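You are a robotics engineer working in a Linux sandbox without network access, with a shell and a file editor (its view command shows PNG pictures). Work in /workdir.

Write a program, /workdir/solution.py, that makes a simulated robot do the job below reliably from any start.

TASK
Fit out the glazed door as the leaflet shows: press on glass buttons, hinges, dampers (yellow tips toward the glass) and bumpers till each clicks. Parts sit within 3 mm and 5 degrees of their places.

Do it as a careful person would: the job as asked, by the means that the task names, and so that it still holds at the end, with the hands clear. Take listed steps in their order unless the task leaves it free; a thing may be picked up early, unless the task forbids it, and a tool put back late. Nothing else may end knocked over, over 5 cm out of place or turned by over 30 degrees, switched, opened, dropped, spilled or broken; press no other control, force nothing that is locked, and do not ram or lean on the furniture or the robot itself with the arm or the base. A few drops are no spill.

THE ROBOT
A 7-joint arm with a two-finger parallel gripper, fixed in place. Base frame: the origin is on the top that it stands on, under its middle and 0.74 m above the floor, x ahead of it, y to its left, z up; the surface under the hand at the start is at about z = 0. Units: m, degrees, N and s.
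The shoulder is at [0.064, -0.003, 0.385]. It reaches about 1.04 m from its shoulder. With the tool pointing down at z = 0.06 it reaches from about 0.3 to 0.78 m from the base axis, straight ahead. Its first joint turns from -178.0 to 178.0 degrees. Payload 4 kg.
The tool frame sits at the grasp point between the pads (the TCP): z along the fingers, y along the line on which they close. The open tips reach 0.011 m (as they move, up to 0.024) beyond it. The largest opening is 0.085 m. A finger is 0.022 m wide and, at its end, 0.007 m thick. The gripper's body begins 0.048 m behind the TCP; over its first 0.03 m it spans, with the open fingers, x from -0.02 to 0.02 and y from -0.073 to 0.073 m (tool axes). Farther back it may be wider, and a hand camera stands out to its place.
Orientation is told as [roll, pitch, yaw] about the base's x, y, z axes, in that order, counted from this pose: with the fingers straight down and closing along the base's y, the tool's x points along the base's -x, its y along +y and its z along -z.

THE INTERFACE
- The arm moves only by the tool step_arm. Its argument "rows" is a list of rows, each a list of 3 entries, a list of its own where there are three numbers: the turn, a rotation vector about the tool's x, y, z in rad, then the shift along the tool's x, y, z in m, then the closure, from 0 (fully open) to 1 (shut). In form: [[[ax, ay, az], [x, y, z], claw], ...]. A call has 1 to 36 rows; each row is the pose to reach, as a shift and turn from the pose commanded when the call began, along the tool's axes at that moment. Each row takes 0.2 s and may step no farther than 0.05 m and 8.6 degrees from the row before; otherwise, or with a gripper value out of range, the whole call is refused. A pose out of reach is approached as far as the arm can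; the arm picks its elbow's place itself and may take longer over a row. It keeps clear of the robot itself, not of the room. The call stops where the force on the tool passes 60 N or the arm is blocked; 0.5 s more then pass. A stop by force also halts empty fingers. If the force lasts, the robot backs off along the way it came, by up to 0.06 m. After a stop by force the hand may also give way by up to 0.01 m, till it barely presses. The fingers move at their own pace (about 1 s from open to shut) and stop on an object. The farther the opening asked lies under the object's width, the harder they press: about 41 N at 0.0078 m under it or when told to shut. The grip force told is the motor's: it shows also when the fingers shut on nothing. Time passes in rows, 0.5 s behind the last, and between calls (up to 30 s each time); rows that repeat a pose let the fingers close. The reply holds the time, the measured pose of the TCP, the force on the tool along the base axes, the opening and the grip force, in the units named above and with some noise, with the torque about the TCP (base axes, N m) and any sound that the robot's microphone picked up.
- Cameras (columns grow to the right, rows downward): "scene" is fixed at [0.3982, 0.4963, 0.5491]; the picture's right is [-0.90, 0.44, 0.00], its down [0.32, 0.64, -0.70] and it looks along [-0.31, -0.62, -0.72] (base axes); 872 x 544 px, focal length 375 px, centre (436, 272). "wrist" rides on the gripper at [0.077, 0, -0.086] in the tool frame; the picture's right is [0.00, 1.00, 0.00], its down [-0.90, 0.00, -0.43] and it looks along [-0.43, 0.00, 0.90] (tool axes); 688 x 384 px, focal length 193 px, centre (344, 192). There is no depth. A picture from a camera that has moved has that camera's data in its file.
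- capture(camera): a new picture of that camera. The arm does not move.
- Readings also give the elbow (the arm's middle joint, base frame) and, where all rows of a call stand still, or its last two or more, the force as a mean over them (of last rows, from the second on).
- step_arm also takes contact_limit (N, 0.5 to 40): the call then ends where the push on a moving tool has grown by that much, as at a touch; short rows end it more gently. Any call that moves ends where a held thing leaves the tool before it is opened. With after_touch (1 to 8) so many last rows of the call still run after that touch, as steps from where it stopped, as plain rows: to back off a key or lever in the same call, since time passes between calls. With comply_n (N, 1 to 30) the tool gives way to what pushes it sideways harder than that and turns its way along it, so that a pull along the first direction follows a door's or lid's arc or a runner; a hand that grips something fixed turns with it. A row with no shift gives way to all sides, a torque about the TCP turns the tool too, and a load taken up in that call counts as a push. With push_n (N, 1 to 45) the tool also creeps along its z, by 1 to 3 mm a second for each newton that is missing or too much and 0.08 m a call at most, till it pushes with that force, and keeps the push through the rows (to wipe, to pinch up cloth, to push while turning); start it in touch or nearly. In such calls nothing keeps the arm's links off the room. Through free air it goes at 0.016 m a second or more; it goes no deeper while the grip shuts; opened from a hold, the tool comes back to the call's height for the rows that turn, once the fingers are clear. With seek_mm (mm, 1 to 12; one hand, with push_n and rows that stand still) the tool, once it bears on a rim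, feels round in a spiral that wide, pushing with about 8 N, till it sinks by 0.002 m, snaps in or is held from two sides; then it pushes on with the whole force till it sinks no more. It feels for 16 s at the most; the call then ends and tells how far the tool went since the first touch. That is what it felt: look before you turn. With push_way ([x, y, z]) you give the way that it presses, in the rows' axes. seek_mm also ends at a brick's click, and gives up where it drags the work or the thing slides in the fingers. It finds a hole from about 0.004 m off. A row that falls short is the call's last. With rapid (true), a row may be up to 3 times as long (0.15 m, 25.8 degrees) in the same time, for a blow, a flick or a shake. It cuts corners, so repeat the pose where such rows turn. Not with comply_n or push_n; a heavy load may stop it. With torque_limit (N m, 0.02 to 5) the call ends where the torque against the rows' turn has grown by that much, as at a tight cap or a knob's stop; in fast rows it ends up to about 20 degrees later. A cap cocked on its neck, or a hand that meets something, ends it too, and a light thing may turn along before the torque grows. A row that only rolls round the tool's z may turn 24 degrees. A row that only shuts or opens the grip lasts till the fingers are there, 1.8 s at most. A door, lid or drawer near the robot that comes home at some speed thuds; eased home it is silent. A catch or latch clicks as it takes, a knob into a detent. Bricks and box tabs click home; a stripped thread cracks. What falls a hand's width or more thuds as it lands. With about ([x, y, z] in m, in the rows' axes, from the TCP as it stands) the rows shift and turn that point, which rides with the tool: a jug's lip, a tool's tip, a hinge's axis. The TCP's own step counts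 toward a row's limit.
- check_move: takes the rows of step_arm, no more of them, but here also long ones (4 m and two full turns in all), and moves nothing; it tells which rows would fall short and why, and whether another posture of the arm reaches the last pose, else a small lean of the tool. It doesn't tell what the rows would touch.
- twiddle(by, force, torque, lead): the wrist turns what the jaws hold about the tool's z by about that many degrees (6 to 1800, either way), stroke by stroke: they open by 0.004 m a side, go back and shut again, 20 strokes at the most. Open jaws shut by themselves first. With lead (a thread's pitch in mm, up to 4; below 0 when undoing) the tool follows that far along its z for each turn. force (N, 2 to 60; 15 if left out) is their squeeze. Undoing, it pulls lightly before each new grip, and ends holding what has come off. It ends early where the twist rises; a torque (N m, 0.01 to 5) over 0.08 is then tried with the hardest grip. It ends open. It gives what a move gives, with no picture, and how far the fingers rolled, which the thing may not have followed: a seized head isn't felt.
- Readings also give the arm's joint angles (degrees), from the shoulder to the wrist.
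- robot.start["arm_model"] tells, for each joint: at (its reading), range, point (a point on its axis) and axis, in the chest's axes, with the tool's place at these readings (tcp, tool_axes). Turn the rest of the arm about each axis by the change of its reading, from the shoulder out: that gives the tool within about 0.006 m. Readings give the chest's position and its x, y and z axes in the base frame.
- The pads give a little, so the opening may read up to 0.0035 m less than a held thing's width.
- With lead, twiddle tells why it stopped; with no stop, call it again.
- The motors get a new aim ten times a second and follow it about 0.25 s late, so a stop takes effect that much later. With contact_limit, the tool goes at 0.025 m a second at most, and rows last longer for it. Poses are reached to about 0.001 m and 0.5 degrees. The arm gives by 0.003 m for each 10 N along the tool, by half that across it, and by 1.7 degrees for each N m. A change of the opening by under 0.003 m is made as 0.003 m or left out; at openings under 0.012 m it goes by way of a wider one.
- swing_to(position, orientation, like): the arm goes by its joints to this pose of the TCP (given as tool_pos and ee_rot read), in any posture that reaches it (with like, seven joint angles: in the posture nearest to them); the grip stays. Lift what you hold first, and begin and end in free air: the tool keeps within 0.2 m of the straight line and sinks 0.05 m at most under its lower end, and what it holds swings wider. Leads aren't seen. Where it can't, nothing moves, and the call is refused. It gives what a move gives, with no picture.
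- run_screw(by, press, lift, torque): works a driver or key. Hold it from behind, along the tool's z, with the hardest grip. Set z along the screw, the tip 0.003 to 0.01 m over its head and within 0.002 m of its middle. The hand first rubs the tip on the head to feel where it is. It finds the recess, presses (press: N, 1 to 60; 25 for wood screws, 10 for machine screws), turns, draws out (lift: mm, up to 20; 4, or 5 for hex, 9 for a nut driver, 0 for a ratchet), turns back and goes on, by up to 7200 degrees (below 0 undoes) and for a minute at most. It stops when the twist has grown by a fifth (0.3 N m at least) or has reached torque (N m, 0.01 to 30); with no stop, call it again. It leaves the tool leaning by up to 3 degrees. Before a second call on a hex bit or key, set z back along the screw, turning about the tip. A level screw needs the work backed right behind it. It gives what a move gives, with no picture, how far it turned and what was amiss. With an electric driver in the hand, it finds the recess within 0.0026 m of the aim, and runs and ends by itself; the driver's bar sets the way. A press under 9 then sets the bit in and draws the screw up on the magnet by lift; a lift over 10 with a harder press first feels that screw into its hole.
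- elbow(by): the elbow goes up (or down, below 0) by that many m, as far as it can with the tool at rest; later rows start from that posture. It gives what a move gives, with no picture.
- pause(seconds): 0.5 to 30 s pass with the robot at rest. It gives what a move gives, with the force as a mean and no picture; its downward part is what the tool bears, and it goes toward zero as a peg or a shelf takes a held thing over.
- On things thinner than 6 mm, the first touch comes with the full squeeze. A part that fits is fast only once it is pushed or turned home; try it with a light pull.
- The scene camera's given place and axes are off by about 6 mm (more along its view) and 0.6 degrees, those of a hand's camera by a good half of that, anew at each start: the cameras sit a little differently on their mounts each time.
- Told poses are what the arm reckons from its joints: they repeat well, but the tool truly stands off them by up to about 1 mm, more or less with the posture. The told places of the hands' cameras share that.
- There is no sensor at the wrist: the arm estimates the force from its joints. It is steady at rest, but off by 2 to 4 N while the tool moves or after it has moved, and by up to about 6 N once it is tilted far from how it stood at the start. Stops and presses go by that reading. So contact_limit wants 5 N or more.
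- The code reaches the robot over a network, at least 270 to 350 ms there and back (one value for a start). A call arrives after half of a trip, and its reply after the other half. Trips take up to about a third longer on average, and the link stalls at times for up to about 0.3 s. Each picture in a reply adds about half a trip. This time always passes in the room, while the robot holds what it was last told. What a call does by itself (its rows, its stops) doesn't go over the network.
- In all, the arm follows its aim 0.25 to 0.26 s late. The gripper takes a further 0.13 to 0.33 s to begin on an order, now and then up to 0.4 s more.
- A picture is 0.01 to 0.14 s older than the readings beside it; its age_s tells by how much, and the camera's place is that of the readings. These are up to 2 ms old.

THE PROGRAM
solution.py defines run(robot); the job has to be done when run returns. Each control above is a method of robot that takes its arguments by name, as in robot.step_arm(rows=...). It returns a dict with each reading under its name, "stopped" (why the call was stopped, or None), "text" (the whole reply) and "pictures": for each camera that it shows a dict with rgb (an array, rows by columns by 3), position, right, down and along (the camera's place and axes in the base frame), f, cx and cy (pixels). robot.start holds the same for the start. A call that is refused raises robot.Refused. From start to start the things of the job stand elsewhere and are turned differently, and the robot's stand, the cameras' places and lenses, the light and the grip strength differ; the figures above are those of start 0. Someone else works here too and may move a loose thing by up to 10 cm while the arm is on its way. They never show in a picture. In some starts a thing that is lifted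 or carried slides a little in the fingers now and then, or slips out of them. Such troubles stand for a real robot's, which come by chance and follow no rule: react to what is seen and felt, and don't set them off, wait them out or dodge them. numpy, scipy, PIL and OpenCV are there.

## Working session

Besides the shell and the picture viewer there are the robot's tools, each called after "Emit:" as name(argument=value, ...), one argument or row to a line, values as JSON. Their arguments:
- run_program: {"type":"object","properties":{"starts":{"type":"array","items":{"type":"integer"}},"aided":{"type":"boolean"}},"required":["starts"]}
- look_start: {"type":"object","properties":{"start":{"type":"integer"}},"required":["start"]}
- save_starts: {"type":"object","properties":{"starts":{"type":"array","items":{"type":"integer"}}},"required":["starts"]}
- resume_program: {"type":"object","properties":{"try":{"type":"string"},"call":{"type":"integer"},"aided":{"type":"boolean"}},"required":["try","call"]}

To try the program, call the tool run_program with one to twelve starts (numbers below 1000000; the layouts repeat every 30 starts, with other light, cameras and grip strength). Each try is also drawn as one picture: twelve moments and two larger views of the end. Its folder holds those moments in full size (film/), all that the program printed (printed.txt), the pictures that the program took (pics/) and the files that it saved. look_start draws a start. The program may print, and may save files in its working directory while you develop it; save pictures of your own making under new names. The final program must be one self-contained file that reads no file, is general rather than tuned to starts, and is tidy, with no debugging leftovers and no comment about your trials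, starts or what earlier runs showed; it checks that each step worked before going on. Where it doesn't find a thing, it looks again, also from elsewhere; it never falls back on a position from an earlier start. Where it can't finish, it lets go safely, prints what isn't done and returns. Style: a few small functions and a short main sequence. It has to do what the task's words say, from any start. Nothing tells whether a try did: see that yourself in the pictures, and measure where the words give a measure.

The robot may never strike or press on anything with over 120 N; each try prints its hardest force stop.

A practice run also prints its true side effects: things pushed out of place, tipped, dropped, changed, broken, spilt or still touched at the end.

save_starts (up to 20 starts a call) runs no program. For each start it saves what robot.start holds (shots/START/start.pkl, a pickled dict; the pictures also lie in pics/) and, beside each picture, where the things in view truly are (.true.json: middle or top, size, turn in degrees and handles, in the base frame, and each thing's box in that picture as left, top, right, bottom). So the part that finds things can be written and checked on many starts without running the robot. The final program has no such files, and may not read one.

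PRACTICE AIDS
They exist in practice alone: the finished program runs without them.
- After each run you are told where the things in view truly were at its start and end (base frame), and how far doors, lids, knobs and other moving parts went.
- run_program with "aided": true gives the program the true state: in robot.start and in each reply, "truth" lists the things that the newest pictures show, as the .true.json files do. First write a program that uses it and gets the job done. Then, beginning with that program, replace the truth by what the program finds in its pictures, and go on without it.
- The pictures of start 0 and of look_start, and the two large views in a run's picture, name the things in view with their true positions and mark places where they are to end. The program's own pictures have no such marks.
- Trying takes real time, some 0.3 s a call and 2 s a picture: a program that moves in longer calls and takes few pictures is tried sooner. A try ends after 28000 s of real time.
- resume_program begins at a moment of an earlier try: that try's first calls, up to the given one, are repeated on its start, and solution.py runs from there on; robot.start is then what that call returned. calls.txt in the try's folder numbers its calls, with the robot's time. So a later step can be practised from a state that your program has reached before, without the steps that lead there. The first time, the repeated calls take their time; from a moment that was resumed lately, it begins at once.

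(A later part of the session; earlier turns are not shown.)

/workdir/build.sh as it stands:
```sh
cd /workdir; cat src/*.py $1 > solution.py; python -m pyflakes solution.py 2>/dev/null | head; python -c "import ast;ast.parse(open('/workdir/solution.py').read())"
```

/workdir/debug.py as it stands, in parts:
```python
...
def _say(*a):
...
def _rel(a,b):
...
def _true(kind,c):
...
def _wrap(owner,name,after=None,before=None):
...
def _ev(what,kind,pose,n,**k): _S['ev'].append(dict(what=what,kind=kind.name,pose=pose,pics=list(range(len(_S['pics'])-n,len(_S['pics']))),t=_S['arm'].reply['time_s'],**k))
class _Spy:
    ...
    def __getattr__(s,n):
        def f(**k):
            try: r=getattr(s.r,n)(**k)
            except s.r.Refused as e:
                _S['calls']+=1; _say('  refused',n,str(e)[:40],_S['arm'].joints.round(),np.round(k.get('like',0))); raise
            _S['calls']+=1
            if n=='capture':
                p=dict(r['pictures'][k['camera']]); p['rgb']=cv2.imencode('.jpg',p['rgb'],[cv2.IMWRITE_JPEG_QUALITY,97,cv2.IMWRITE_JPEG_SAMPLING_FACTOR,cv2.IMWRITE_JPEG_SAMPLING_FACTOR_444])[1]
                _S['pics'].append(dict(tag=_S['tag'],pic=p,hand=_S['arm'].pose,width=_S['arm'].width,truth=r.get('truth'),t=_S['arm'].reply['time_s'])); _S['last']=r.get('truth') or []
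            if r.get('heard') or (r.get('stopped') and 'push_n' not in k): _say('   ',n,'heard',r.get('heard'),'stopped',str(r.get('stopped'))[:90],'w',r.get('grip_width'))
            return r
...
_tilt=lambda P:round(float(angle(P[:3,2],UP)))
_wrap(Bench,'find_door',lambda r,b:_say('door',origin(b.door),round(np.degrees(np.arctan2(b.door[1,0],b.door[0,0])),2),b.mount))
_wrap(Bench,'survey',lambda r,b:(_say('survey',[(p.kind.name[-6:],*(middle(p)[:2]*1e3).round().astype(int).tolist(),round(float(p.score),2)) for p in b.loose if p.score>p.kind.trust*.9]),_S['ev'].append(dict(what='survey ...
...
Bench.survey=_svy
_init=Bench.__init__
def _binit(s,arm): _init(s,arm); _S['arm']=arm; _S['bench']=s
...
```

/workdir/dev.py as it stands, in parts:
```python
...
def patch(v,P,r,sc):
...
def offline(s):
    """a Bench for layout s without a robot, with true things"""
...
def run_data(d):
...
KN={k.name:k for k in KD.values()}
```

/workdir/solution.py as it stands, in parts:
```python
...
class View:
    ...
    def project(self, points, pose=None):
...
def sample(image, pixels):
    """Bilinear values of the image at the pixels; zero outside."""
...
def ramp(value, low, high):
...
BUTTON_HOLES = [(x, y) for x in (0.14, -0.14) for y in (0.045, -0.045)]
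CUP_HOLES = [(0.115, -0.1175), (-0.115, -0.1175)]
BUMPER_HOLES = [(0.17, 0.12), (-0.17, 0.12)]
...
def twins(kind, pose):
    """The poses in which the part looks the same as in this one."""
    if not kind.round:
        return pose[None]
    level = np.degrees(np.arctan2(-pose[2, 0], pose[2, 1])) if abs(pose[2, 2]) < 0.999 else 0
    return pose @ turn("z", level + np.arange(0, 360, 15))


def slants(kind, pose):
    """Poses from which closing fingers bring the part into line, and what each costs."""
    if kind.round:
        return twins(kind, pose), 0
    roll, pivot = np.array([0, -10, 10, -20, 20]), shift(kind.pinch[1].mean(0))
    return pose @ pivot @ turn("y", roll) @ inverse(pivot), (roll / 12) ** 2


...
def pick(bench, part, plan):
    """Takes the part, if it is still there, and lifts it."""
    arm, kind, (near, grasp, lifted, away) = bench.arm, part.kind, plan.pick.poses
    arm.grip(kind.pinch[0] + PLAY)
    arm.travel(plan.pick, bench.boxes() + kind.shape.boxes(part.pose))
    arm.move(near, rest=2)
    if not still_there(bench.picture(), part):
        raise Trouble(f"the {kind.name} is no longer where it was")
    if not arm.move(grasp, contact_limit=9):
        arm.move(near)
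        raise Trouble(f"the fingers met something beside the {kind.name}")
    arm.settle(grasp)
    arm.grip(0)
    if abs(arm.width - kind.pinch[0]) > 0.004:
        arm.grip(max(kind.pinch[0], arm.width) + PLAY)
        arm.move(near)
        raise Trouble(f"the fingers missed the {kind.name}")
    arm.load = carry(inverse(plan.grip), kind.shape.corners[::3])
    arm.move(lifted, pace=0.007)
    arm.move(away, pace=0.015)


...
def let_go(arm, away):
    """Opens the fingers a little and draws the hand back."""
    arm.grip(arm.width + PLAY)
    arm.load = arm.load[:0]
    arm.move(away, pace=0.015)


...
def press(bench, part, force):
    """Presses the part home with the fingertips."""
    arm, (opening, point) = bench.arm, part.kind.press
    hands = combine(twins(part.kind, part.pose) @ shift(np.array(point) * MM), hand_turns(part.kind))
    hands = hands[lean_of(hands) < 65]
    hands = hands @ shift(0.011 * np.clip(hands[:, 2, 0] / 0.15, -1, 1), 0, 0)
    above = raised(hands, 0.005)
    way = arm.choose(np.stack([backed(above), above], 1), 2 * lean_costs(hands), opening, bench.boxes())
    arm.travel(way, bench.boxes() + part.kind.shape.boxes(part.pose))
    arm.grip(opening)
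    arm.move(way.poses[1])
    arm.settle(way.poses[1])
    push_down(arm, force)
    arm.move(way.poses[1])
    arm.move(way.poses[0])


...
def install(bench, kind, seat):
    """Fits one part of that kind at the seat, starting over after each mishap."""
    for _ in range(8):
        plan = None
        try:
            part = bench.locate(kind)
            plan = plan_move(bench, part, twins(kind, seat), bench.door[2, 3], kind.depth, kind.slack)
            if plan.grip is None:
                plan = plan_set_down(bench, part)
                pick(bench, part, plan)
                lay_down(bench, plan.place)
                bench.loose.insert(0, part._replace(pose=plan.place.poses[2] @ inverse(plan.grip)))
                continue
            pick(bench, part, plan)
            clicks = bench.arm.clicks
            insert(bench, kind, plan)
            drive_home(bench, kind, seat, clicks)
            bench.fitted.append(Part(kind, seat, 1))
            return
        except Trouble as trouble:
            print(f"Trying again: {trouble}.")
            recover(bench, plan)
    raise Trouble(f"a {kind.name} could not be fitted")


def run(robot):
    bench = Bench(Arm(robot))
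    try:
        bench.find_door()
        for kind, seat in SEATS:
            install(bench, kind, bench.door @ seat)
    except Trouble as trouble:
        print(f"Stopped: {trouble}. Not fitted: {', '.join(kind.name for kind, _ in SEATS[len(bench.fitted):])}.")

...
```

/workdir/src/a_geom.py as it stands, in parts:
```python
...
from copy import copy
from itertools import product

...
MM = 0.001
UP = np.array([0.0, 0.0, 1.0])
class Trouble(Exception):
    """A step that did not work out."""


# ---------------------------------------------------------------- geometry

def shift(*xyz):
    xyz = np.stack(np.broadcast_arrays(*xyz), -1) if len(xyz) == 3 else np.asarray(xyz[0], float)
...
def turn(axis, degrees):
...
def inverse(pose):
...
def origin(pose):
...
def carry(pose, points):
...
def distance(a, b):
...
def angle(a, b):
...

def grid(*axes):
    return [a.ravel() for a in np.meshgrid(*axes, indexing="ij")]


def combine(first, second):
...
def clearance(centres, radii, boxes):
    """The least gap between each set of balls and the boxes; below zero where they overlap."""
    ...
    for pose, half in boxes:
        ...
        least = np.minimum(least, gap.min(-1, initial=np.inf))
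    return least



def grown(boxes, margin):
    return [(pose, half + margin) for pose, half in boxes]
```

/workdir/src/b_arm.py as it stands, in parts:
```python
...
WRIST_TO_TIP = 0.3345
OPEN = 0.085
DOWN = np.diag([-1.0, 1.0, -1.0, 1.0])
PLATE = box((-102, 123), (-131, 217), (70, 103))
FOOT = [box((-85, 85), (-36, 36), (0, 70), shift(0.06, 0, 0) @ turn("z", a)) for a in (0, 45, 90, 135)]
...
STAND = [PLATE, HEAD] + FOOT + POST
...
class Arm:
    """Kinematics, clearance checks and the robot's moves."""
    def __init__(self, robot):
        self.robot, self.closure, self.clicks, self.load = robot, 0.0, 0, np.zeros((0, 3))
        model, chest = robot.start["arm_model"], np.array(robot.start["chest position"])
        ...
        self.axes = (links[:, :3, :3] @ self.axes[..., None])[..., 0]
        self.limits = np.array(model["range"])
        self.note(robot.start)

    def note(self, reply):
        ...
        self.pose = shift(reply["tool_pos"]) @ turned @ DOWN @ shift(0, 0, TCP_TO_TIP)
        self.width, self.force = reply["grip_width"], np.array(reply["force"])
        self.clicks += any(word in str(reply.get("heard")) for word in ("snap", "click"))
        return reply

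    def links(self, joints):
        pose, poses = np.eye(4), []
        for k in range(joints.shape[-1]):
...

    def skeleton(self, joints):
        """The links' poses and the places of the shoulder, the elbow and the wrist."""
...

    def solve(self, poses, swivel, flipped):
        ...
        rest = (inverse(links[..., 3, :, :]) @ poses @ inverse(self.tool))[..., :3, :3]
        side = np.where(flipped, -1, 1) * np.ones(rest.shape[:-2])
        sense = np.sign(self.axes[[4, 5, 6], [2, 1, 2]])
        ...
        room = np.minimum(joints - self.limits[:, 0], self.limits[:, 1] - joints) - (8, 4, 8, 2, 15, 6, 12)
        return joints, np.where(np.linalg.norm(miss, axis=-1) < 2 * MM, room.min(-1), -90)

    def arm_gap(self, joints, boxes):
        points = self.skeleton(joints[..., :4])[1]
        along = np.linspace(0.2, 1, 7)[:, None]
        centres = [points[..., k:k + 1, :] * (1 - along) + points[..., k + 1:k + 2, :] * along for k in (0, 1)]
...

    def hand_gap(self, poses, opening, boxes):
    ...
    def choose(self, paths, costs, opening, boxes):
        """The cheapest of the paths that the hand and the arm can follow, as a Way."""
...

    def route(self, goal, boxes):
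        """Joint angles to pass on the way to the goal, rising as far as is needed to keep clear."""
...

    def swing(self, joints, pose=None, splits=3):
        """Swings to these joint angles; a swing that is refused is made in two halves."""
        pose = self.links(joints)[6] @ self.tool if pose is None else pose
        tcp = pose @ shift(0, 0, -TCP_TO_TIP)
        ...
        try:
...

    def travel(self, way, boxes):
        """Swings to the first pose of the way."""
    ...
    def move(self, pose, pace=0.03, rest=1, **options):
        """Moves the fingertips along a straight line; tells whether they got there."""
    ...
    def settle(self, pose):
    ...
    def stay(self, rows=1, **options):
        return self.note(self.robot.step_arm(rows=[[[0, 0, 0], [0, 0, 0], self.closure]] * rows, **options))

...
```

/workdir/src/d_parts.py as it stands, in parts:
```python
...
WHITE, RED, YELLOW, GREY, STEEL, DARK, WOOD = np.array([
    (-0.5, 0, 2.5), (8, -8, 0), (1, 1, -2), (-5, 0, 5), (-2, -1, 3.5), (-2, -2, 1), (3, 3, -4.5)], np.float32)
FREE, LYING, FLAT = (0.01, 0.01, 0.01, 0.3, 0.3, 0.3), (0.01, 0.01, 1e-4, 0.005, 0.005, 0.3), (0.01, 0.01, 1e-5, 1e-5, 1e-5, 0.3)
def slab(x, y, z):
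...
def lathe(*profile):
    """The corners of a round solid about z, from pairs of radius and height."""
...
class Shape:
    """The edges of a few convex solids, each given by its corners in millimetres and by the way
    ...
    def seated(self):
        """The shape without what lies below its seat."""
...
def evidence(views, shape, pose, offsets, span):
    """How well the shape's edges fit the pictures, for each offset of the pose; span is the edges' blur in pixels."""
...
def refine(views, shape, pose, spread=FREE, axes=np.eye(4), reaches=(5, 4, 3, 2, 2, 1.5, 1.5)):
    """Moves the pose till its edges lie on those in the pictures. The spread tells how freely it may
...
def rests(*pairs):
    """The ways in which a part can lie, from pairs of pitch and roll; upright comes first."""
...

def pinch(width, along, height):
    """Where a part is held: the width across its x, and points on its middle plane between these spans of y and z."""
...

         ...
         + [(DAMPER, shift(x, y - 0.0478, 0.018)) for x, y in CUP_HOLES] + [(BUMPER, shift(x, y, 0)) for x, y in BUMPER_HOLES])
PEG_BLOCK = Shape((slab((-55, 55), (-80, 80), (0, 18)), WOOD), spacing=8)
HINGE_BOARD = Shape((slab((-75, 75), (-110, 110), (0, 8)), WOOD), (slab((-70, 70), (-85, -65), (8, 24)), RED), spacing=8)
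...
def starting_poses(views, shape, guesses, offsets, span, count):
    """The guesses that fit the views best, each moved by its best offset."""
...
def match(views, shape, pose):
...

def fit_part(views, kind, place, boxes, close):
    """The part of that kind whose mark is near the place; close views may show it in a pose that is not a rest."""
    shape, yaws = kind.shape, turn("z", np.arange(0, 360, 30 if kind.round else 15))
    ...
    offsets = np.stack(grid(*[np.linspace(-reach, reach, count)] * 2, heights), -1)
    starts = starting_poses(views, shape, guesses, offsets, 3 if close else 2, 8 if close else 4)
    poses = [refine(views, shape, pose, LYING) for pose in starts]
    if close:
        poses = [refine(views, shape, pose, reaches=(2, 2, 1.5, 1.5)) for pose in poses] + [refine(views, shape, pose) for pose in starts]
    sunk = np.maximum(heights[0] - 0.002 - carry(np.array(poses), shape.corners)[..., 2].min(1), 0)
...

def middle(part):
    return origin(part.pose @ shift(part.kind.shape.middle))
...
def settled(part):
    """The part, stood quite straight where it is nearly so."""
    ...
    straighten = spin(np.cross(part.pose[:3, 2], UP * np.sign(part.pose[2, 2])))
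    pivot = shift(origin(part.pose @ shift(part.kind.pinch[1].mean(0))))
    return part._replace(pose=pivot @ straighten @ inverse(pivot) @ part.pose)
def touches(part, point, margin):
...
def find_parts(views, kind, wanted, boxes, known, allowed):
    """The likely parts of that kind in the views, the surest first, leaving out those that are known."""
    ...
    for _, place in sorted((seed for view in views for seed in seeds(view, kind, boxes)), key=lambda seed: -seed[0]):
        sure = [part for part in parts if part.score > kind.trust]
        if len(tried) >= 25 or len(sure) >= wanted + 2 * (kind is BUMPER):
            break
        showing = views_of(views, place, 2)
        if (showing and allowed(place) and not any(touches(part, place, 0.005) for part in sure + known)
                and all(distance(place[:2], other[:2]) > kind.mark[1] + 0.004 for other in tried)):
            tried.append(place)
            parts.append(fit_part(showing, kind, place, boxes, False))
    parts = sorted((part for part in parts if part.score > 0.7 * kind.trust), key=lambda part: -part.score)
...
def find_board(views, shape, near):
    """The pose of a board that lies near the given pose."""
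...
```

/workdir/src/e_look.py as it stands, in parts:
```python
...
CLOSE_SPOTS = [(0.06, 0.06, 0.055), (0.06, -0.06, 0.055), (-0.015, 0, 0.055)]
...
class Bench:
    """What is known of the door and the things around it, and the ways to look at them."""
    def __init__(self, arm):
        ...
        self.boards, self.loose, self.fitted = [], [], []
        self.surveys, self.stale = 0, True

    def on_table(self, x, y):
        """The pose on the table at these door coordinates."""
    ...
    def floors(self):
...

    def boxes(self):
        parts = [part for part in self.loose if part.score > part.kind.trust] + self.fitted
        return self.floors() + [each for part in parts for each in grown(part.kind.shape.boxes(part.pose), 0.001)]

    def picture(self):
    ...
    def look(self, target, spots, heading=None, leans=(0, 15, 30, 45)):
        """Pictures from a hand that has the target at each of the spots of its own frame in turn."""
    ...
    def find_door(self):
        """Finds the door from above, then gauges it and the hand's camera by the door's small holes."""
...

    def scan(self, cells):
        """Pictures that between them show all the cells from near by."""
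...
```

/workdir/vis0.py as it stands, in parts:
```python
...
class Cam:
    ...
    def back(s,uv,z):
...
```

```bash
cd /workdir; cp -r src /tmp/src_old; python - <<'EOF'
s=open('src/b_arm.py').read()
s=s.replace('''        self.limits = np.array(model["range"])
''','''        self.wrist, self.limits = origin(self.tool @ shift(0, 0, -WRIST_TO_TIP)), np.array(model["range"])
''')
s=s.replace('''        self.clicks += any(word in str(reply.get("heard")) for word in ("snap", "click"))
        return reply
''','''        self.clicks += any(word in str(reply.get("heard")) for word in ("snap", "click"))
        if len(self.load) and self.width < 0.005:
            self.load = NOTHING
            raise Trouble("the part has left the fingers")
''')
s=s.replace("robot, 0.0, 0, np.zeros((0, 3))","robot, 0.0, 0, NOTHING").replace("OPEN = 0.085\n","OPEN = 0.085\nNOTHING = np.zeros((0, 3))\n")
a=s.index('    def skeleton'); b=s.index('        side = np.where(flipped')
s=s[:a]+'''    def hands(self, joints):
        return self.links(joints)[..., 6, :, :] @ self.tool

    def reach(self, joints, point, target):
        """Bends the shoulder and the elbow till the point, which rides on the forearm, is at the target."""
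        joints, moving = joints.copy(), [0, 1, 3]
        for _ in range(9):
            links = self.links(joints[..., :4])[..., moving, :, :]
            place = carry(links[..., 2, :, :], point[..., None, :])
            axes = (links[..., :3, :3] @ self.axes[moving, :, None])[..., 0]
            rates, miss = np.cross(axes, place - carry(links, self.pivots[moving, None])[..., 0, :]), target - place[..., 0, :]
            step = np.linalg.solve(rates @ np.swapaxes(rates, -1, -2) + 1e-4 * np.eye(3), rates @ miss[..., None])
            joints[..., moving] += np.clip(np.degrees(step[..., 0]), -25, 25)
        return joints, np.linalg.norm(miss, axis=-1)

    def solve(self, poses, swivel, flipped):
        """Joint angles for each pose with the given elbow swivel and wrist side, and their room to the limits."""
        wrist = origin(poses @ shift(0, 0, -WRIST_TO_TIP))
        joints = np.zeros(wrist.shape[:-1] + (4,)) + (0, 35, 0, 100)
        joints[..., 2] = swivel
        joints[..., 0] = bearing(wrist - self.pivots[1]) + 0.6 * joints[..., 2]
        joints, miss = self.reach(joints, self.wrist, wrist)
        rest = (inverse(self.links(joints)[..., 3, :, :]) @ poses @ inverse(self.tool))[..., :3, :3]
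'''+s[b:]
s=s.replace("np.where(np.linalg.norm(miss, axis=-1) < 2 * MM,","np.where(miss < 2 * MM,")
s=s.replace('''        points = self.skeleton(joints[..., :4])[1]
''','''        points = np.array([self.pivots[1], self.pivots[3], self.wrist])
        points = carry(self.links(joints[..., :4])[..., [0, 2, 3], :, :], points[:, None])[..., 0, :]
''')
a=s.index('    def route'); b=s.index('    def swing')
s=s[:a]+'''    def detours(self, goal):
        """Rows of joint angles that lead to the goal: straight first, then with the fingertips on arcs ever higher up."""
        ends = np.array([self.joints, goal])
        tips, span = origin(self.hands(ends)), np.abs(goal - self.joints).max()
        yield np.linspace(*ends, 2 + int(span / 70))
        parts = np.linspace(0.05, 0.95, 2 + int(max(span / 50, distance(*tips) / 0.25)))[:, None]
        joints = ends[0] + parts * (ends[1] - ends[0])
        points = origin(inverse(self.links(joints)[:, 3]) @ self.hands(joints))
        polar = np.c_[bearing(tips), distance(tips[:, :2], 0), tips[:, 2]]
        heading, radius, level = (polar[0] + parts * (polar[1] - polar[0])).T
        for height, pull in product((0.08, 0.11, 0.14, 0.18, 0.24, 0.32, 0.42), (0, 1)):
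            out = radius + pull * (0.46 - radius) * np.sin(np.pi * parts[:, 0]) ** 0.5
            targets = origin(turn("z", heading) @ shift(out, 0, np.maximum(level, height)))
            yield np.vstack([ends[0], np.clip(self.reach(joints, points, targets)[0], *(self.limits + (3, -3)).T), goal])

    def route(self, goal, boxes):
        """Joint angles to pass on the way to the goal, keeping clear of the boxes; a load is carried low."""
        margin, found = 0.02 if len(self.load) else 0.04, []
        for corners in self.detours(goal):
            steps = np.concatenate([np.linspace(a, b, 3 + int(np.abs(b - a).max() / 3)) for a, b in zip(corners, corners[1:])])
            poses = self.hands(steps)
            tips = origin(poses)
            gap = np.min([self.hand_gap(poses, self.width, boxes), 3 * self.arm_gap(steps, boxes),
                          clearance(carry(poses, self.load), 0, boxes + STAND)], 0)
            wanted = np.minimum(gap[0] + 0.3 * distance(tips, tips[0]), gap[-1] + 0.3 * distance(tips, tips[-1]))
            lack = max(0, (np.minimum(margin, wanted - 0.004) - gap).max())
            rise = max(0, tips[:, 2].max() - tips[[0, -1], 2].max() - 0.02) if len(self.load) else 0
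            if gap.min() > min(gap[0], 0) - 0.004:
                found.append((10 * lack + rise, corners))
            if found and found[-1][0] == 0:
                break
        if not found:
            raise Trouble("no clear route")
        return min(found, key=lambda entry: entry[0])[1][1:]

'''+s[b:]
s=s.replace("pose = self.links(joints)[6] @ self.tool if pose is None else pose","pose = self.hands(joints) if pose is None else pose")
s=s.replace("        return self.note(self.robot.step_arm(rows=[[[0, 0, 0]","        self.note(self.robot.step_arm(rows=[[[0, 0, 0]")
s=s.replace("self.width, self.force = reply[\"grip_width\"], np.array(reply[\"force\"])","self.width = reply[\"grip_width\"]")
open('src/b_arm.py','w').write(s)
s=open('src/a_geom.py').read()
s=s.replace('''def grid(*axes):''','''def bearing(points):
    return np.degrees(np.arctan2(points[..., 1], points[..., 0]))


def grid(*axes):''').replace("    return least\n\n\n\n","    return least\n\n\n")
open('src/a_geom.py','w').write(s)

s=open('src/d_parts.py').read()
a=s.index('def pinch('); b=s.index('PEG_BLOCK =')
s=s[:a]+'''def pinch(width, along, height, axes=np.eye(4)):
    """A way to hold a part: the width across the axes' x, and the patch between these spans of y and z."""
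    return Pinch(width * MM, carry(axes, np.stack(grid([0], np.linspace(*along, 3), np.linspace(*height, 9)), -1) * MM), axes)


Pinch = namedtuple("Pinch", "width patch axes")
Kind = namedtuple("Kind", "name shape round rests mark trust pinches depth slack press force")
Part = namedtuple("Part", "kind pose score")

WING = [(31, 5), (31, 14), (28, 17), (10, 18.5), (16, -3)]
BUTTON = Kind(
    "glass button", Shape((lathe((13, 0), (13, 8), (10, 10)), WHITE), (lathe((2.5, -10), (2.5, 0)), WHITE)),
    round=True, rests=rests((0, 0), (44, 0), (90, 0), (180, 0)), mark=(WHITE, 0.012, (0, 0, 8)), trust=0.68,
    pinches=[pinch(26, (0, 0), (0, 8))], depth=0.010, slack=0.005, press=(0, (0, 0, 10)), force=20)
BUMPER = Kind(
    "bumper", Shape((lathe((7, 0), (7, 6), (4.5, 9)), RED), (lathe((3.1, -9), (3.9, -8), (3.9, 0)), RED), spacing=1.5),
    round=True, rests=rests((0, 0), (71, 0), (90, 0), (180, 0)), mark=(RED, 0.007, (0, 0, 1)), trust=0.5,
    pinches=[pinch(14, (0, 0), (0, 6))], depth=0.009, slack=0.006, press=(0, (0, 0, 9)), force=20)
DAMPER = Kind(
    "damper", Shape((slab((-10.5, 10.5), (-19, 19), (0, 12)), GREY),
                    *[(slab((side * 8.5, side * 10.5), (-17, 17), (-7, 0)), GREY) for side in (-1, 1)],
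                    (carry(turn("x", -90), lathe((4.7, 19), (4.7, 29.6))) + (0, 0, 8), YELLOW)),
    round=False, rests=rests((0, 0), (18, 0), (-18, 0), (0, 90), (0, -90), (90, 0), (0, 180)),
    mark=(YELLOW, 0.005, (0, 25, 8)), trust=0.52,
    pinches=[pinch(22, (-7, 7), (0, 12)), pinch(49, (-4, 4), (4, 12), shift(0, 0.0053, 0) @ turn("z", 90))],
    depth=0.007, slack=0, press=(0, (0, 0, 13)), force=20)
HINGE = Kind(
    "hinge", Shape((lathe((17.4, -12), (17.4, 1)), STEEL), (slab((-8, 8), (-80.5, -24.5), (4, 18)), STEEL),
                   (slab((-3.5, 3.5), (-59.3, -36.3), (18, 18.05)), DARK),
                   *[(np.array([(side * x, y, z) for x, y in WING for z in (0, 1.5)]), STEEL) for side in (-1, 1)]),
    round=False, rests=rests((13, 0), (0, 0), (25, 0)), mark=(STEEL, 0.016, (0, 4, 0)), trust=0.42,
    pinches=[pinch(16, (-43, -29), (4, 18))], depth=0.012, slack=0, press=(0.038, (0, 6, 1.5)), force=38)
SEATS = ([(BUTTON, shift(x, y, 0)) for x, y in BUTTON_HOLES] + [(HINGE, shift(x, y, 0)) for x, y in CUP_HOLES]
         + [(DAMPER, shift(x, y - 0.0518, 0.018)) for x, y in CUP_HOLES] + [(BUMPER, shift(x, y, 0)) for x, y in BUMPER_HOLES])
'''+s[b:]
s=s.replace("part.kind.pinch[1].mean(0)","part.kind.pinches[0].patch.mean(0)")
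s=s.replace('''def fit_part(views, kind, place, boxes, close):
    """The part of that kind whose mark is near the place; close views may show it in a pose that is not a rest."""''','''def fit_part(views, kind, place, boxes, hint=None):
    """The part of that kind whose mark is near the place. With a hint of its pose the views are close ones,
    which may show it in a pose that is not a rest."""''')
s=s.replace('''    starts = starting_poses(views, shape, guesses, offsets, 3 if close else 2, 8 if close else 4)
    poses = [refine(views, shape, pose, LYING) for pose in starts]
    if close:
''','''    starts = starting_poses(views, shape, guesses, offsets, *(2, 4) if hint is None else (3, 8))
    poses = [refine(views, shape, pose, LYING) for pose in starts]
    if hint is not None:
        starts.append(hint)
''')
s=s.replace("place, boxes, False))","place, boxes))")
open('src/d_parts.py','w').write(s)

s=open('src/e_look.py').read()
s=s.replace("        self.surveys, self.stale = 0, True\n","")
a=s.index('    def scan')
s=s[:a]+'''    def within(self, points, everywhere):
        """Which points are on the open bench: beside the jig, or anywhere that a part may fall."""
        x, y, _ = np.moveaxis(carry(inverse(self.door), points.reshape(-1, 3)), -1, 0)
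        inside = (np.abs(x) < 0.68 + 0.06 * everywhere) & (y > -0.38 - 0.1 * everywhere) & (y < 0.26 + 0.04 * everywhere)
        return inside & ((np.abs(x) > 0.212) | (y < -0.212) | everywhere) & (distance(points[..., :2], (0.06, 0)) > 0.09)

    def scan(self, wanted, reach):
        """Pictures that between them show all of the bench that is wanted, from no farther than the reach."""
        cells, views = origin(self.on_table(*grid(np.arange(-0.72, 0.73, 0.04), np.arange(-0.46, 0.3, 0.04)))), []
        cells = cells[wanted(cells) & (distance(cells, 0) < 0.86) & (clearance(cells[:, None] + 0.08 * UP, 0, STAND) > 0)]
        while len(cells):
            crowd = (distance(cells[:, None], cells) < 0.13).sum(1)
            target = cells[np.argmax(crowd - 25 * distance(cells[:, :2], self.arm.pose[:2, 3]))]
            left = distance(cells, target) > 0.06
            try:
                views += self.look(target, [(0.08, 0, reach - 0.19)])
                clear = cv2.erode(views[-1].free, np.ones((31, 31)), borderValue=0)
                left &= (sample(clear, views[-1].project(cells)) < 1) | (distance(cells, origin(views[-1].pose)) > reach)
            except Trouble:
                pass
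            cells = cells[left]
        return views

    def survey(self, everywhere):
        """Finds the boards and the loose parts."""
        allowed = partial(self.within, everywhere=everywhere)
        views = self.scan(allowed, 0.35)
        self.boards, self.loose = [], []
        for shape, x in ((PEG_BLOCK, 0.325), (HINGE_BOARD, -0.335)):
            self.boards += grown(shape.boxes(find_board(views, shape, self.on_table(x, -0.075))), np.array([0.001, 0.001, 0]))
        for kind in (BUTTON, DAMPER, HINGE, BUMPER):
            wanted = sum(each is kind for each, _ in SEATS) - sum(part.kind is kind for part in self.fitted)
            self.loose += find_parts(views, kind, wanted, self.floors(), self.known(), allowed) if wanted else []

    def search(self, kind, centre, radii):
        """Likely parts of that kind in ever wider rings round the centre."""
        def ring(points, inner, outer):
            span = distance(points[..., :2], centre[:2])
            return self.within(points, True) & (span >= inner) & (span < outer)

        views = []
        for inner, outer in zip((0, *radii), radii):
            views += self.scan(partial(ring, inner=inner, outer=outer), 0.32)
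            yield from find_parts(views, kind, 2, self.floors(), self.known(), partial(ring, inner=0, outer=outer + 0.04))[:3]

    def guesses(self, kind, lost):
        """Where to look for a part: round the place where one was lost, where one was seen, and at last anywhere."""
        if lost is not None:
            yield from self.search(kind, lost, (0.1, 0.22))
        for again in (False, True):
            if again:
                self.survey(True)
            for part in [part for part in self.loose if part.kind is kind][:4]:
                yield part
                if sure(part) and not again:
                    yield from self.search(kind, middle(part), (0.13,))

    def locate(self, kind, lost):
        """A loose part of that kind as seen from close by; it leaves the list of loose parts."""
        tried = []
        for guess in self.guesses(kind, lost):
            others = [part for part in self.known() if part is not guess]
            if any(touches(other, mark(guess), 0.002) for other in tried + others if other.kind is kind or not sure(guess)):
                continue
            try:
                views = self.look(middle(guess), CLOSE_SPOTS)
            except Trouble:
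                continue
            tried.append(guess)
            self.loose = [part for part in self.loose if part is not guess]
            part = fit_part(views, kind, mark(guess), self.floors(), guess.pose)
            if sure(part) and not any(touches(other, middle(part), 0) for other in self.fitted):
                return settled(part)
        raise NotFound(f"no {kind.name} was found")
'''
s=s.replace('''    def boxes(self):
        parts = [part for part in self.loose if part.score > part.kind.trust] + self.fitted
        return self.floors() + [each for part in parts for each in''','''    def known(self):
        return [part for part in self.loose if sure(part)] + self.fitted

    def boxes(self):
        return self.floors() + [each for part in self.known() for each in''')
open('src/e_look.py','w').write(s)
s=open('src/a_geom.py').read()
s=s.replace("from itertools import product","from functools import partial\nfrom itertools import product").replace('''    """A step that did not work out."""
''','''    """A step that did not work out."""


class NotFound(Trouble):
    """A part that is nowhere to be seen."""
''')
open('src/a_geom.py','w').write(s)
s=open('src/d_parts.py').read()
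s=s.replace('''def middle(part):''','''def sure(part):
    return part.score > part.kind.trust


def middle(part):''').replace('''        sure = [part for part in parts if part.score > kind.trust]
        if len(tried) >= 25 or len(sure) >=''','''        found = [part for part in parts if sure(part)]
        if len(tried) >= 25 or len(found) >=''').replace("for part in sure + known)","for part in found + known)")
open('src/d_parts.py','w').write(s)
EOF
cat > src/f_job.py <<'EOF'


# ---------------------------------------------------------------- planning a move

Target = namedtuple("Target", "goals floor depth slack")
Plan = namedtuple("Plan", "cost pinch grip pick target")
NO_PLAN = Plan(np.inf, None, None, None, None)
PLAY = 0.012


def lean_of(hands):
    return angle(hands[..., :3, 2], -UP)


def lean_costs(hands):
    return np.where(lean_of(hands) < 78, (lean_of(hands) / 45) ** 2, np.inf)


def raised(poses, height):
    return shift(0, 0, height) @ poses


def backed(poses, length=0.045):
    return poses @ shift(0, 0, -length)


def twins(kind, pose):
    """The poses in which the part looks the same as in this one."""
    if not kind.round:
        return pose[None]
    level = np.degrees(np.arctan2(-pose[2, 0], pose[2, 1])) if abs(pose[2, 2]) < 0.999 else 0
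    return pose @ turn("z", level + np.arange(0, 360, 15))


def slants(part, pinch):
    """Poses from which closing fingers bring the part into line, and what each costs."""
    if part.kind.round:
        return twins(part.kind, part.pose), 0
    roll, pivot = np.array([0, -10, 10, -20, 20]), shift(pinch.patch.mean(0) - origin(pinch.axes)) @ pinch.axes
    return part.pose @ pivot @ turn("y", roll) @ inverse(pivot), (roll / 12) ** 2


def hand_turns(kind, pinch):
    """The hand's orientations in a part's frame that close across the pinch."""
    lean, flip = grid(np.arange(-180, 180, 5), [90] if kind.round else [90, 270])
    return shift(-origin(pinch.axes)) @ pinch.axes @ turn("x", lean) @ turn("z", flip) @ DOWN


def fingertips(pinch):
    """The corners of the fingertips, from shut on the pinch to slightly open."""
    return np.stack(grid((-0.011, 0.011), np.outer((-1, 1), pinch.width / 2 + np.array([0, PLAY / 2 + 0.0075])), 0), -1)


def lifts(pinch, grips, target):
    """How high above each goal the part is when the fingers of each grip meet the floor."""
    lowest = (carry(grips, fingertips(pinch)) @ target.goals[:, 2, :3].T).min(-2) + target.goals[:, 2, 3]
    return np.maximum(target.floor + MM - lowest, 0)


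def place_pads(pinch, turned, starts, target, boxes):
    """For a hand so turned in the part's frame: the best grip, its cost, and which of the starts it suits."""
    across, deep = grid(np.arange(-10.5, 11, 0.75) * MM, np.arange(-1, 13, 0.5) * MM)
    grips = shift(pinch.patch.mean(0)) @ turned @ shift(across, 0, deep)
    x, _, z = np.moveaxis(carry(inverse(grips), pinch.patch), -1, 0) / MM
    cover, lift = (ramp(np.abs(x), 11.5, 9) * ramp(z, 0.5, -1.5)).mean(1), lifts(pinch, grips, target).min(1)
    free = clearance(carry(starts, carry(grips, fingertips(pinch))[:, None]), 0.0011, boxes) > 0
    costs = 5 * (1 - cover) ** 2 + 20 * np.abs(across) + 15 * np.abs(deep - 0.006) + 4e4 * lift ** 2
    costs[(cover < 0.3) | (lift > target.slack) | ~free.any(1)] = np.inf
    k = np.argmin(costs - 0.3 * free.mean(1))
    return grips[k], costs[k], free[k]


def way_down(bench, pinch, grip, target):
    """The best way to lower a part so gripped to one of the goals: from afar, just above, down, and away again.
    Where the fingers would meet the floor first, the part may be let go higher by up to the slack."""
    hands, lift = target.goals @ grip, lifts(pinch, grip, target)
    low, high = raised(hands, lift), raised(hands, np.maximum(target.depth, lift) + 0.003)
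    return bench.arm.choose(np.stack([backed(high), high, low, backed(low)], 1),
                            np.where(lift <= target.slack, lean_costs(hands), np.inf), pinch.width + PLAY, bench.boxes())


def way_up(bench, pinch, grasps, costs):
    """The best way to one of the grasps: from afar, down, lifted, and away again."""
    lifted = raised(grasps, 0.014)
    return bench.arm.choose(np.stack([backed(grasps), grasps, lifted, backed(lifted)], 1), costs, pinch.width + PLAY, bench.boxes())


def plan_move(bench, part, pinch, target):
    """The best grip for taking the part to the target, with the way to pick it."""
    turned, (starts, extra) = hand_turns(part.kind, pinch), slants(part, pinch)
    pick_costs, place_costs = lean_costs(starts @ turned[:, None]) + extra, lean_costs(target.goals @ turned[:, None])
    bounds, best = pick_costs.min(1) + place_costs.min(1), NO_PLAN
    near = [each for each in bench.boxes() if clearance(middle(part)[None], 0.06, [each]) < 0]
    for k in np.argsort(bounds):
        if bounds[k] + 1 >= best.cost:
            break
        upright = np.isfinite(pick_costs[k])
        grip, cost, free = place_pads(pinch, turned[k], starts[upright], target, near)
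        if cost + bounds[k] + 0.5 < best.cost:
            cost += way_down(bench, pinch, grip, target).cost
            if cost + pick_costs[k].min() < best.cost:
                way = way_up(bench, pinch, starts[upright][free] @ grip, pick_costs[k][upright][free])
                best = min(best, Plan(cost + way.cost, pinch, grip, way, target), key=lambda plan: plan.cost)
    return best


def table_targets(bench, part, pinch, tilts):
    """Targets on open spots of the table, with the part tilted about the pinch by each of the angles."""
    shape, spots = part.kind.shape, origin(bench.on_table(*grid(np.arange(-0.56, 0.57, 0.04), np.arange(-0.3, 0.1, 0.04))))
    room = clearance(spots[:, None] + 0.01 * UP, 0, bench.boxes()[1:] + STAND)
    merit = np.minimum(room, 0.11) - 0.3 * np.abs(distance(spots, 0) - 0.53) - 0.05 * distance(spots, middle(part))
    spots = spots[np.argsort(-merit)[[0, 3, 8]]]
    places = (shift(spots)[:, None] @ turn("z", bearing(spots)[:, None] + np.arange(0, 360, 30))).reshape(-1, 4, 4)
    for tilt in tilts:
        goals = places @ pinch.axes @ turn("x", tilt) @ inverse(pinch.axes) @ shift(-shape.middle)
        goals[:, 2, 3] += spots[0, 2] - carry(goals, shape.corners)[..., 2].min(1)
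        yield Target(goals, spots[0, 2], 0.012, 0.004)


def plan_set_down(bench, part):
    """A plan for laying the part on the open table, so near to upright that it can be taken anew."""
    for tilts, pinch in product(((0, 20, -20), (40, -40, -60, 60, -75, 90)), part.kind.pinches):
        for target in table_targets(bench, part, pinch, tilts):
            plan = plan_move(bench, part, pinch, target)
            if plan is not NO_PLAN:
                return plan
    raise Trouble(f"the {part.kind.name} cannot be gripped where it lies")


# ---------------------------------------------------------------- handling

def still_there(view, part):
    offsets = np.stack(grid(*[np.arange(-2, 3) * MM] * 2, [0]), -1)
    return evidence([view], part.kind.shape, part.pose, offsets, 1.2).max() > 0.55 * part.score


def pick(bench, part, plan):
    """Takes the part, if it is still there, and lifts it."""
    arm, kind, width, (near, grasp, lifted, away) = bench.arm, part.kind, plan.pinch.width, plan.pick.poses
    arm.grip(width + PLAY)
    arm.travel(plan.pick, bench.boxes() + kind.shape.boxes(part.pose))
    arm.move(near, rest=2)
    if not still_there(bench.picture(), part):
        raise Trouble(f"the {kind.name} is no longer where it was")
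    if not arm.move(grasp, contact_limit=9):
        arm.move(near)
        raise Trouble(f"the fingers met something beside the {kind.name}")
    arm.settle(grasp)
    arm.grip(0)
    if abs(arm.width - width) > 0.004:
        let_go(arm, near, max(width, arm.width))
        raise Trouble(f"the fingers missed the {kind.name}")
    arm.load = carry(inverse(plan.grip), kind.shape.corners[::3])
    arm.move(lifted, pace=0.007)
    arm.move(away, pace=0.015)


def true_grip(bench, kind, grip):
    """The grip as the camera shows it, where the part has plainly slid or turned in the fingers."""
    bench.arm.stay(2)
    views, hand, shape = [bench.picture()], bench.arm.pose, kind.shape
    return grip


def bring(bench, kind, plan):
    """Carries the held part to just above its target; returns the way down."""
    arm, grip = bench.arm, plan.grip
    way = way_down(bench, plan.pinch, grip, plan.target)
    arm.travel(way, bench.boxes())
    seen = true_grip(bench, kind, grip)
    if seen is not grip:
        way = way_down(bench, plan.pinch, seen, plan.target._replace(slack=kind.depth - 0.003))
        arm.travel(way, bench.boxes())
    arm.move(way.poses[1])
    arm.settle(way.poses[1])
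    return way


def let_go(arm, away, width):
    """Opens the fingers a little and draws the hand back."""
    arm.load = NOTHING
    arm.grip(width + PLAY)
    arm.move(away, pace=0.015)


def lay_down(arm, low, away):
    """Lowers the held part till it touches, and lets it go."""
    arm.move(low, contact_limit=6)
    let_go(arm, away, arm.width)


def push_down(arm, force, **options):
    arm.stay(6, push_n=force, push_way=(-arm.pose[2, :3]).tolist(), **options)


def insert(arm, kind, low):
    """Lowers the held part into its seat, feeling for it where it bears on the rim, pushes it and lets it go."""
    clicks = arm.clicks
    push_down(arm, 6)
    if arm.clicks == clicks and arm.pose[2, 3] - low[2, 3] > 0.0035:
        push_down(arm, 14, seek_mm=4)
    if arm.clicks == clicks and arm.pose[2, 3] - low[2, 3] < 0.0035:
        push_down(arm, kind.force)
    let_go(arm, raised(backed(arm.pose), 0.003), arm.width)


def press(bench, part, force):
    """Presses the part home with the fingertips."""
    arm, kind, (opening, point) = bench.arm, part.kind, part.kind.press
    hands = combine(twins(kind, part.pose) @ shift(np.array(point) * MM), hand_turns(kind, kind.pinches[0]))
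    hands = hands[lean_of(hands) < 65]
    hands = hands @ shift(0.011 * np.clip(hands[:, 2, 0] / 0.15, -1, 1), 0, 0)
    above = raised(hands, 0.005)
    way = arm.choose(np.stack([backed(above), above], 1), 2 * lean_costs(hands), opening, bench.boxes())
    arm.travel(way, bench.boxes() + kind.shape.boxes(part.pose))
    arm.grip(opening)
    arm.move(way.poses[1])
    arm.settle(way.poses[1])
    push_down(arm, force)
    arm.move(way.poses[1])
    arm.move(way.poses[0])


def inspect(bench, kind, seat):
    """The part that is at or near the seat."""
    views, shape = bench.look(origin(seat @ shift(kind.shape.middle)), CLOSE_SPOTS), kind.shape.seated()
    offsets = np.stack(grid(*[np.arange(-4, 5) * 2 * MM] * 2, np.arange(0, 5) * 2 * MM), -1)
    pose = refine(views, shape, starting_poses(views, shape, [seat], offsets, 2, 1)[0], (0.01, 0.01, 0.01, 0.1, 0.1, 0.1))
    return Part(kind, pose, match(views, shape, pose))


def drive_home(bench, kind, seat, clicks):
    """Makes sure that the part has clicked since that count of clicks, pressing it where it has not."""
    for force in (kind.force, 30 + kind.force / 3):
        if bench.arm.clicks > clicks:
            return
        part = inspect(bench, kind, seat)
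        if part.score < 0.6 * kind.trust or distance(origin(part.pose)[:2], origin(seat)[:2]) > 0.0035:
            break
        press(bench, part, force)
    if bench.arm.clicks == clicks:
        bench.loose.insert(0, part)
        raise Trouble(f"the {kind.name} did not click")


def put_back(bench, plan):
    """Lays a part that is still held back where it was taken from."""
    arm = bench.arm
    if len(arm.load):
        arm.travel(plan.pick._replace(poses=plan.pick.poses[::-1]), bench.boxes())
        arm.move(plan.pick.poses[2])
        lay_down(arm, *plan.pick.poses[1::-1])


# ---------------------------------------------------------------- the job

def install(bench, kind, seat):
    """Fits one part of that kind at the seat, starting over after each mishap."""
    arm, lost, target = bench.arm, None, Target(twins(kind, seat), bench.door[2, 3], kind.depth, kind.slack)
    for _ in range(10):
        part, plan, lost = bench.locate(kind, lost), None, None
        try:
            plan = plan_move(bench, part, kind.pinches[0], target)
            plan = plan_set_down(bench, part) if plan is NO_PLAN else plan
            pick(bench, part, plan)
            way, clicks = bring(bench, kind, plan), arm.clicks
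            if plan.target is target:
                insert(arm, kind, way.poses[2])
                drive_home(bench, kind, seat, clicks)
                bench.fitted.append(Part(kind, seat, 1))
                return
            lay_down(arm, *way.poses[2:])
            bench.loose.insert(0, part._replace(pose=way.poses[2] @ inverse(plan.grip)))
        except Trouble as trouble:
            print(f"Trying again: {trouble}.")
            put_back(bench, plan)
            lost = origin(arm.pose)
    raise Trouble(f"a {kind.name} could not be fitted")


def run(robot):
    bench = Bench(Arm(robot))
    try:
        bench.find_door()
        bench.survey(False)
        for kind, seat in SEATS:
            install(bench, kind, bench.door @ seat)
    except Trouble as trouble:
        print(f"Stopped: {trouble}. Not fitted: {', '.join(kind.name for kind, _ in SEATS[len(bench.fitted):])}.")
EOF
python - <<'EOF'
s=open('/workdir/debug.py').read()
a=s.index("_wrap(Bench,'find_door'")
s=s[:a]+'''_wrap(Bench,'find_door',lambda r,b:_say('door',origin(b.door),round(bearing(b.door[:3,0]),2),b.mount))
_brief=lambda L:[(p.kind.name[-6:],*(middle(p)[:2]*1e3).round().astype(int).tolist(),round(float(p.score),2)) for p in L]
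_wrap(Bench,'survey',lambda r,b,e:(_say('survey',_brief([p for p in b.loose if p.score>p.kind.trust*.9])),_S['ev'].append(dict(what='survey',boards=b.boards,loose=[(p.kind.name,p.pose,p.score) for p in b.loose],t=b.arm.reply['time_s']))))
_wrap(Bench,'scan',lambda r,b,w,reach:(_S['ev'].append(dict(what='scan',pics=list(range(len(_S['pics'])-len(r),len(_S['pics']))),t=b.arm.reply['time_s'],fitted=[(p.kind.name,p.pose) for p in b.fitted])),reach<.34 and _say('  scan',len(r))))
_wrap(Bench,'locate')
_fp=fit_part
def fit_part(views,kind,place,boxes,hint=None):
    p=_fp(views,kind,place,boxes,hint)
    if hint is not None: _say('seen',kind.name,middle(p),'tilt',_tilt(p.pose),'score',round(p.score,2),_true(kind,middle(p))); _ev('seen',kind,p.pose,len(views),place=place,hint=hint,boxes=boxes)
    return p
def _plan(r,b,part,pinch,target):
    _S['kind']=part.kind
    _S['ev'].append(dict(what='plan',kind=part.kind.name,pose=part.pose,target=tuple(target),boxes=b.boxes(),joints=b.arm.joints,ok=r.grip is not None))
    if r.grip is not None or target.floor>.02: _say('  plan','seat' if target.floor>.02 else f'table tilt {_tilt(target.goals[0])} w {pinch.width}',round(r.cost,1),*(() if r.grip is None else ('leans',round(lean_of(r.pick.poses[1])),round(lean_of(target.goals[0]@r.grip)),'grip',(origin(r.grip)*1e3).round(1))))
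_wrap(None,'plan_move',_plan)
def _near(r,v,p):
    _ev('near',p.kind,p.pose,1)
    if not r: _say('  near',r,evidence([v],p.kind.shape,p.pose,np.zeros((1,3)),1.2),_true(p.kind,middle(p)))
_wrap(None,'still_there',_near)
_wrap(None,'pick')
def _inh(r,b,kind,grip):
    _S['held']=inverse(r); _ev('held',kind,b.arm.pose@inverse(grip),1,new=b.arm.pose@inverse(r)); _say('  held w',b.arm.width,'top',round(_S['top'],3),'' if r is grip else _rel(inverse(grip),inverse(r)),_true(kind,carry(b.arm.pose@inverse(r),kind.shape.middle[None])[0]),'my tilt',_tilt(b.arm.pose@inverse(r)))
_wrap(None,'true_grip',_inh)
def _br(r,b,kind,plan): _S['goal']=r.poses[2]@_S['held']
_wrap(None,'bring',_br,lambda *a:_S.update(top=0))
def _pd(r,arm,force,**k):
    q=arm.reply; _say('  push',force,k or '','F',q['force'][2],'w',q['grip_width'],str(q['stopped'])[17:45],q.get('heard') or '',_rel(_S['goal'],arm.pose@_S['held']) if len(arm.load) else arm.pose[2,3].round(4))
_wrap(None,'push_down',_pd)
_wrap(None,'inspect',lambda r,b,kind,seat:(_ev('inspect',kind,r.pose,3,seat=seat),_say('  inspect',round(r.score,2),_rel(seat,r.pose),_true(kind,carry(seat,kind.shape.middle[None])[0]))))
for _n in('press','lay_down','insert','put_back'): _wrap(None,_n)
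_wrap(None,'install',lambda r,b,kind,seat:_say('DONE',kind.name))
_inst=install
def install(bench,kind,seat):
    if kind.name in _SKIP: return
    _S['drops']=_DROP.get(kind.name,0)
    try: _inst(bench,kind,seat)
    except Trouble as e:
        if not(_SKIP or _DROP): raise
        _say('GAVE UP',e)
_sv=Bench.survey
def _svy(b,e):
    _S['sv']=_S.get('sv',0)+1
    if _S['sv']>_MAXSV: raise NotFound('survey budget')
    _sv(b,e)
Bench.survey=_svy
_rng=np.random.default_rng(int(time.time()))
_route=Arm.route
def _rt(arm,goal,boxes):
    c=_route(arm,goal,boxes)
    if len(arm.load):
        P=np.vstack([arm.joints,c]); S=np.concatenate([np.linspace(a,b,9) for a,b in zip(P,P[1:])]); _S['top']=origin(arm.hands(S))[:,2].max()
        if _S.get('drops') and _S['tag']=='bring':
            _S['drops']-=1; k=int(_rng.uniform(.15,.9)*len(S))
            for j in c[:k//9]: arm.swing(j)
            arm.swing(S[k]); arm.load=NOTHING; _say('  TEST DROP at',origin(arm.pose)); arm.grip(arm.width+.006); arm.stay(3); raise Trouble('test drop')
    return c
Arm.route=_rt
'''+s[s.index("_init=Bench.__init__"):]
s=s.replace("if r.get('heard') or (r.get('stopped') and 'push_n' not in k):","if (r.get('heard') or r.get('stopped')) and 'push_n' not in k:")
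open('/workdir/debug.py','w').write(s)
EOF
cat > b.sh <<'EOF'
# usage: sh b.sh "<skip list>" maxsurveys "<drop dict>"
printf '\n_SKIP=%s\n_MAXSV=%s\n_DROP=%s\n' "${1:-[]}" "${2:-4}" "${3:-dict()}" | cat debug.py - > /tmp/dbg.py; sh build.sh /tmp/dbg.py; python -m py_compile solution.py
EOF
sh b.sh "[]" 2; sed -n 1,60p plantest.py
```

```text
from dev import *
F=pickle.load(open('fits.pkl','rb'))
for d in DS[int(sys.argv[1])::2][:4]:
    D=pickle.load(open(d+'/data.pkl','rb')); b=offline(int(d[-2:])); b.door=D['door']; T=alltruth(D)
    for t in T:
        if t['name'] in('peg block','hinge board'): b.boards+=(PEG_BLOCK if 'peg' in t['name'] else HINGE_BOARD).boxes(shift(*t['centre'][:2],0)@turn('z',t['yaw']))
    P=[Part(KD[t['name']],p,1) for dd,t,p,*_ in F if dd==d]; S=seats_of(b.door); print(d,origin(b.door),round(yaw_of(b.door)))
    for p in P:
        p.pose[2,3]-=min(0,carry(p.pose,p.kind.shape.corners)[:,2].min())
        b.loose=[x for x in P if x is not p]; seat=S[p.kind.name].pop(0); t0=time.time()
        if p.kind is BUTTON and tilt_of(p.pose)<10: continue
        pl=plan_move(b,p,twins(p.kind,seat),b.door[2,3],p.kind.depth,p.kind.slack)
        print('  ',p.kind.name,middle(p),round(tilt_of(p.pose)),round(pl.cost,2),*(() if pl.grip is None else (round(lean_of(pl.pick.poses[1])),round(lean_of(pl.place.poses[1])),'lift',round((pl.place.poses[2]@inverse(pl.grip))[2,3]*1e3-seat[2,3]*1e3,1),origin(pl.grip)*1e3)),round(time.time()-t0,1),'s')
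```

```bash
cd /workdir; cat > t.py <<'EOF'
from dev import *
D=run_data('019_start4'); b=offline(4); b.door=D['door']; arm=b.arm
b.boards=[e for e in D['ev'] if e['what']=='survey'][0]['boards']
for e in D['ev']:
    if e['what']=='plan':
        k=KN[e['kind']]; part=Part(k,e['pose'],1); arm.joints=e['joints']; t0=time.time(); arm.load=NOTHING
        tg=Target(e['goals'],*e['args']); pl=plan_move(b,part,k.pinches[0],tg); t1=time.time()
        arm.joints=arm.solve(pl.pick.poses[3],pl.pick.joints[2],pl.pick.joints[5]*np.sign(arm.axes[5,1])<0)[0] if 0 else pl.pick.joints
        arm.width=k.pinches[0].width; arm.load=carry(inverse(pl.grip),k.shape.corners[::3])
        w=way_down(b,pl.pinch,pl.grip,tg); c=arm.route(w.joints,b.boxes())
        P=np.vstack([arm.joints,c]); S=np.concatenate([np.linspace(a,bb,5) for a,bb in zip(P,P[1:])])
        print(k.name,round(pl.cost,1),round(t1-t0,1),round(time.time()-t1,1),arm.joints.round(),w.joints.round(),len(c),origin(arm.hands(S))[::2,2].round(2))
print(arm.limits)
EOF
python t.py
```

```text
hinge 2.3 1.0 0.0 [ 36.  43.   0. 128. -27.  26. -10.] [-38.  39.   0. 126.  23.  33.  17.] 2 [0.07 0.07 0.08 0.08 0.09]
hinge 2.6 0.9 0.0 [ 39.  50.   0. 110. -27.  45. -17.] [  2.  43.   0. 129.  -2.  39.  -1.] 1 [0.06 0.07 0.09]
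damper 2.4 0.8 0.0 [28. 51.  0. 97.  2. 27. -9.] [-30.  33.  30. 140. -40.  18. -85.] 5 [0.05 0.07 0.08 0.08 0.08 0.08 0.08 0.09 0.09 0.1  0.1  0.1  0.11]
damper 2.4 0.7 0.0 [37. 54.  0. 92.  4. 52. 40.] [-43.  34.   0. 131.  23.  27.  22.] 2 [0.05 0.06 0.08 0.09 0.1 ]
[[-175.  175.]
 [-126.  126.]
 [-175.  175.]
 [   2.  145.]
 [-175.  175.]
 [-117.  117.]
 [-175.  175.]]
```

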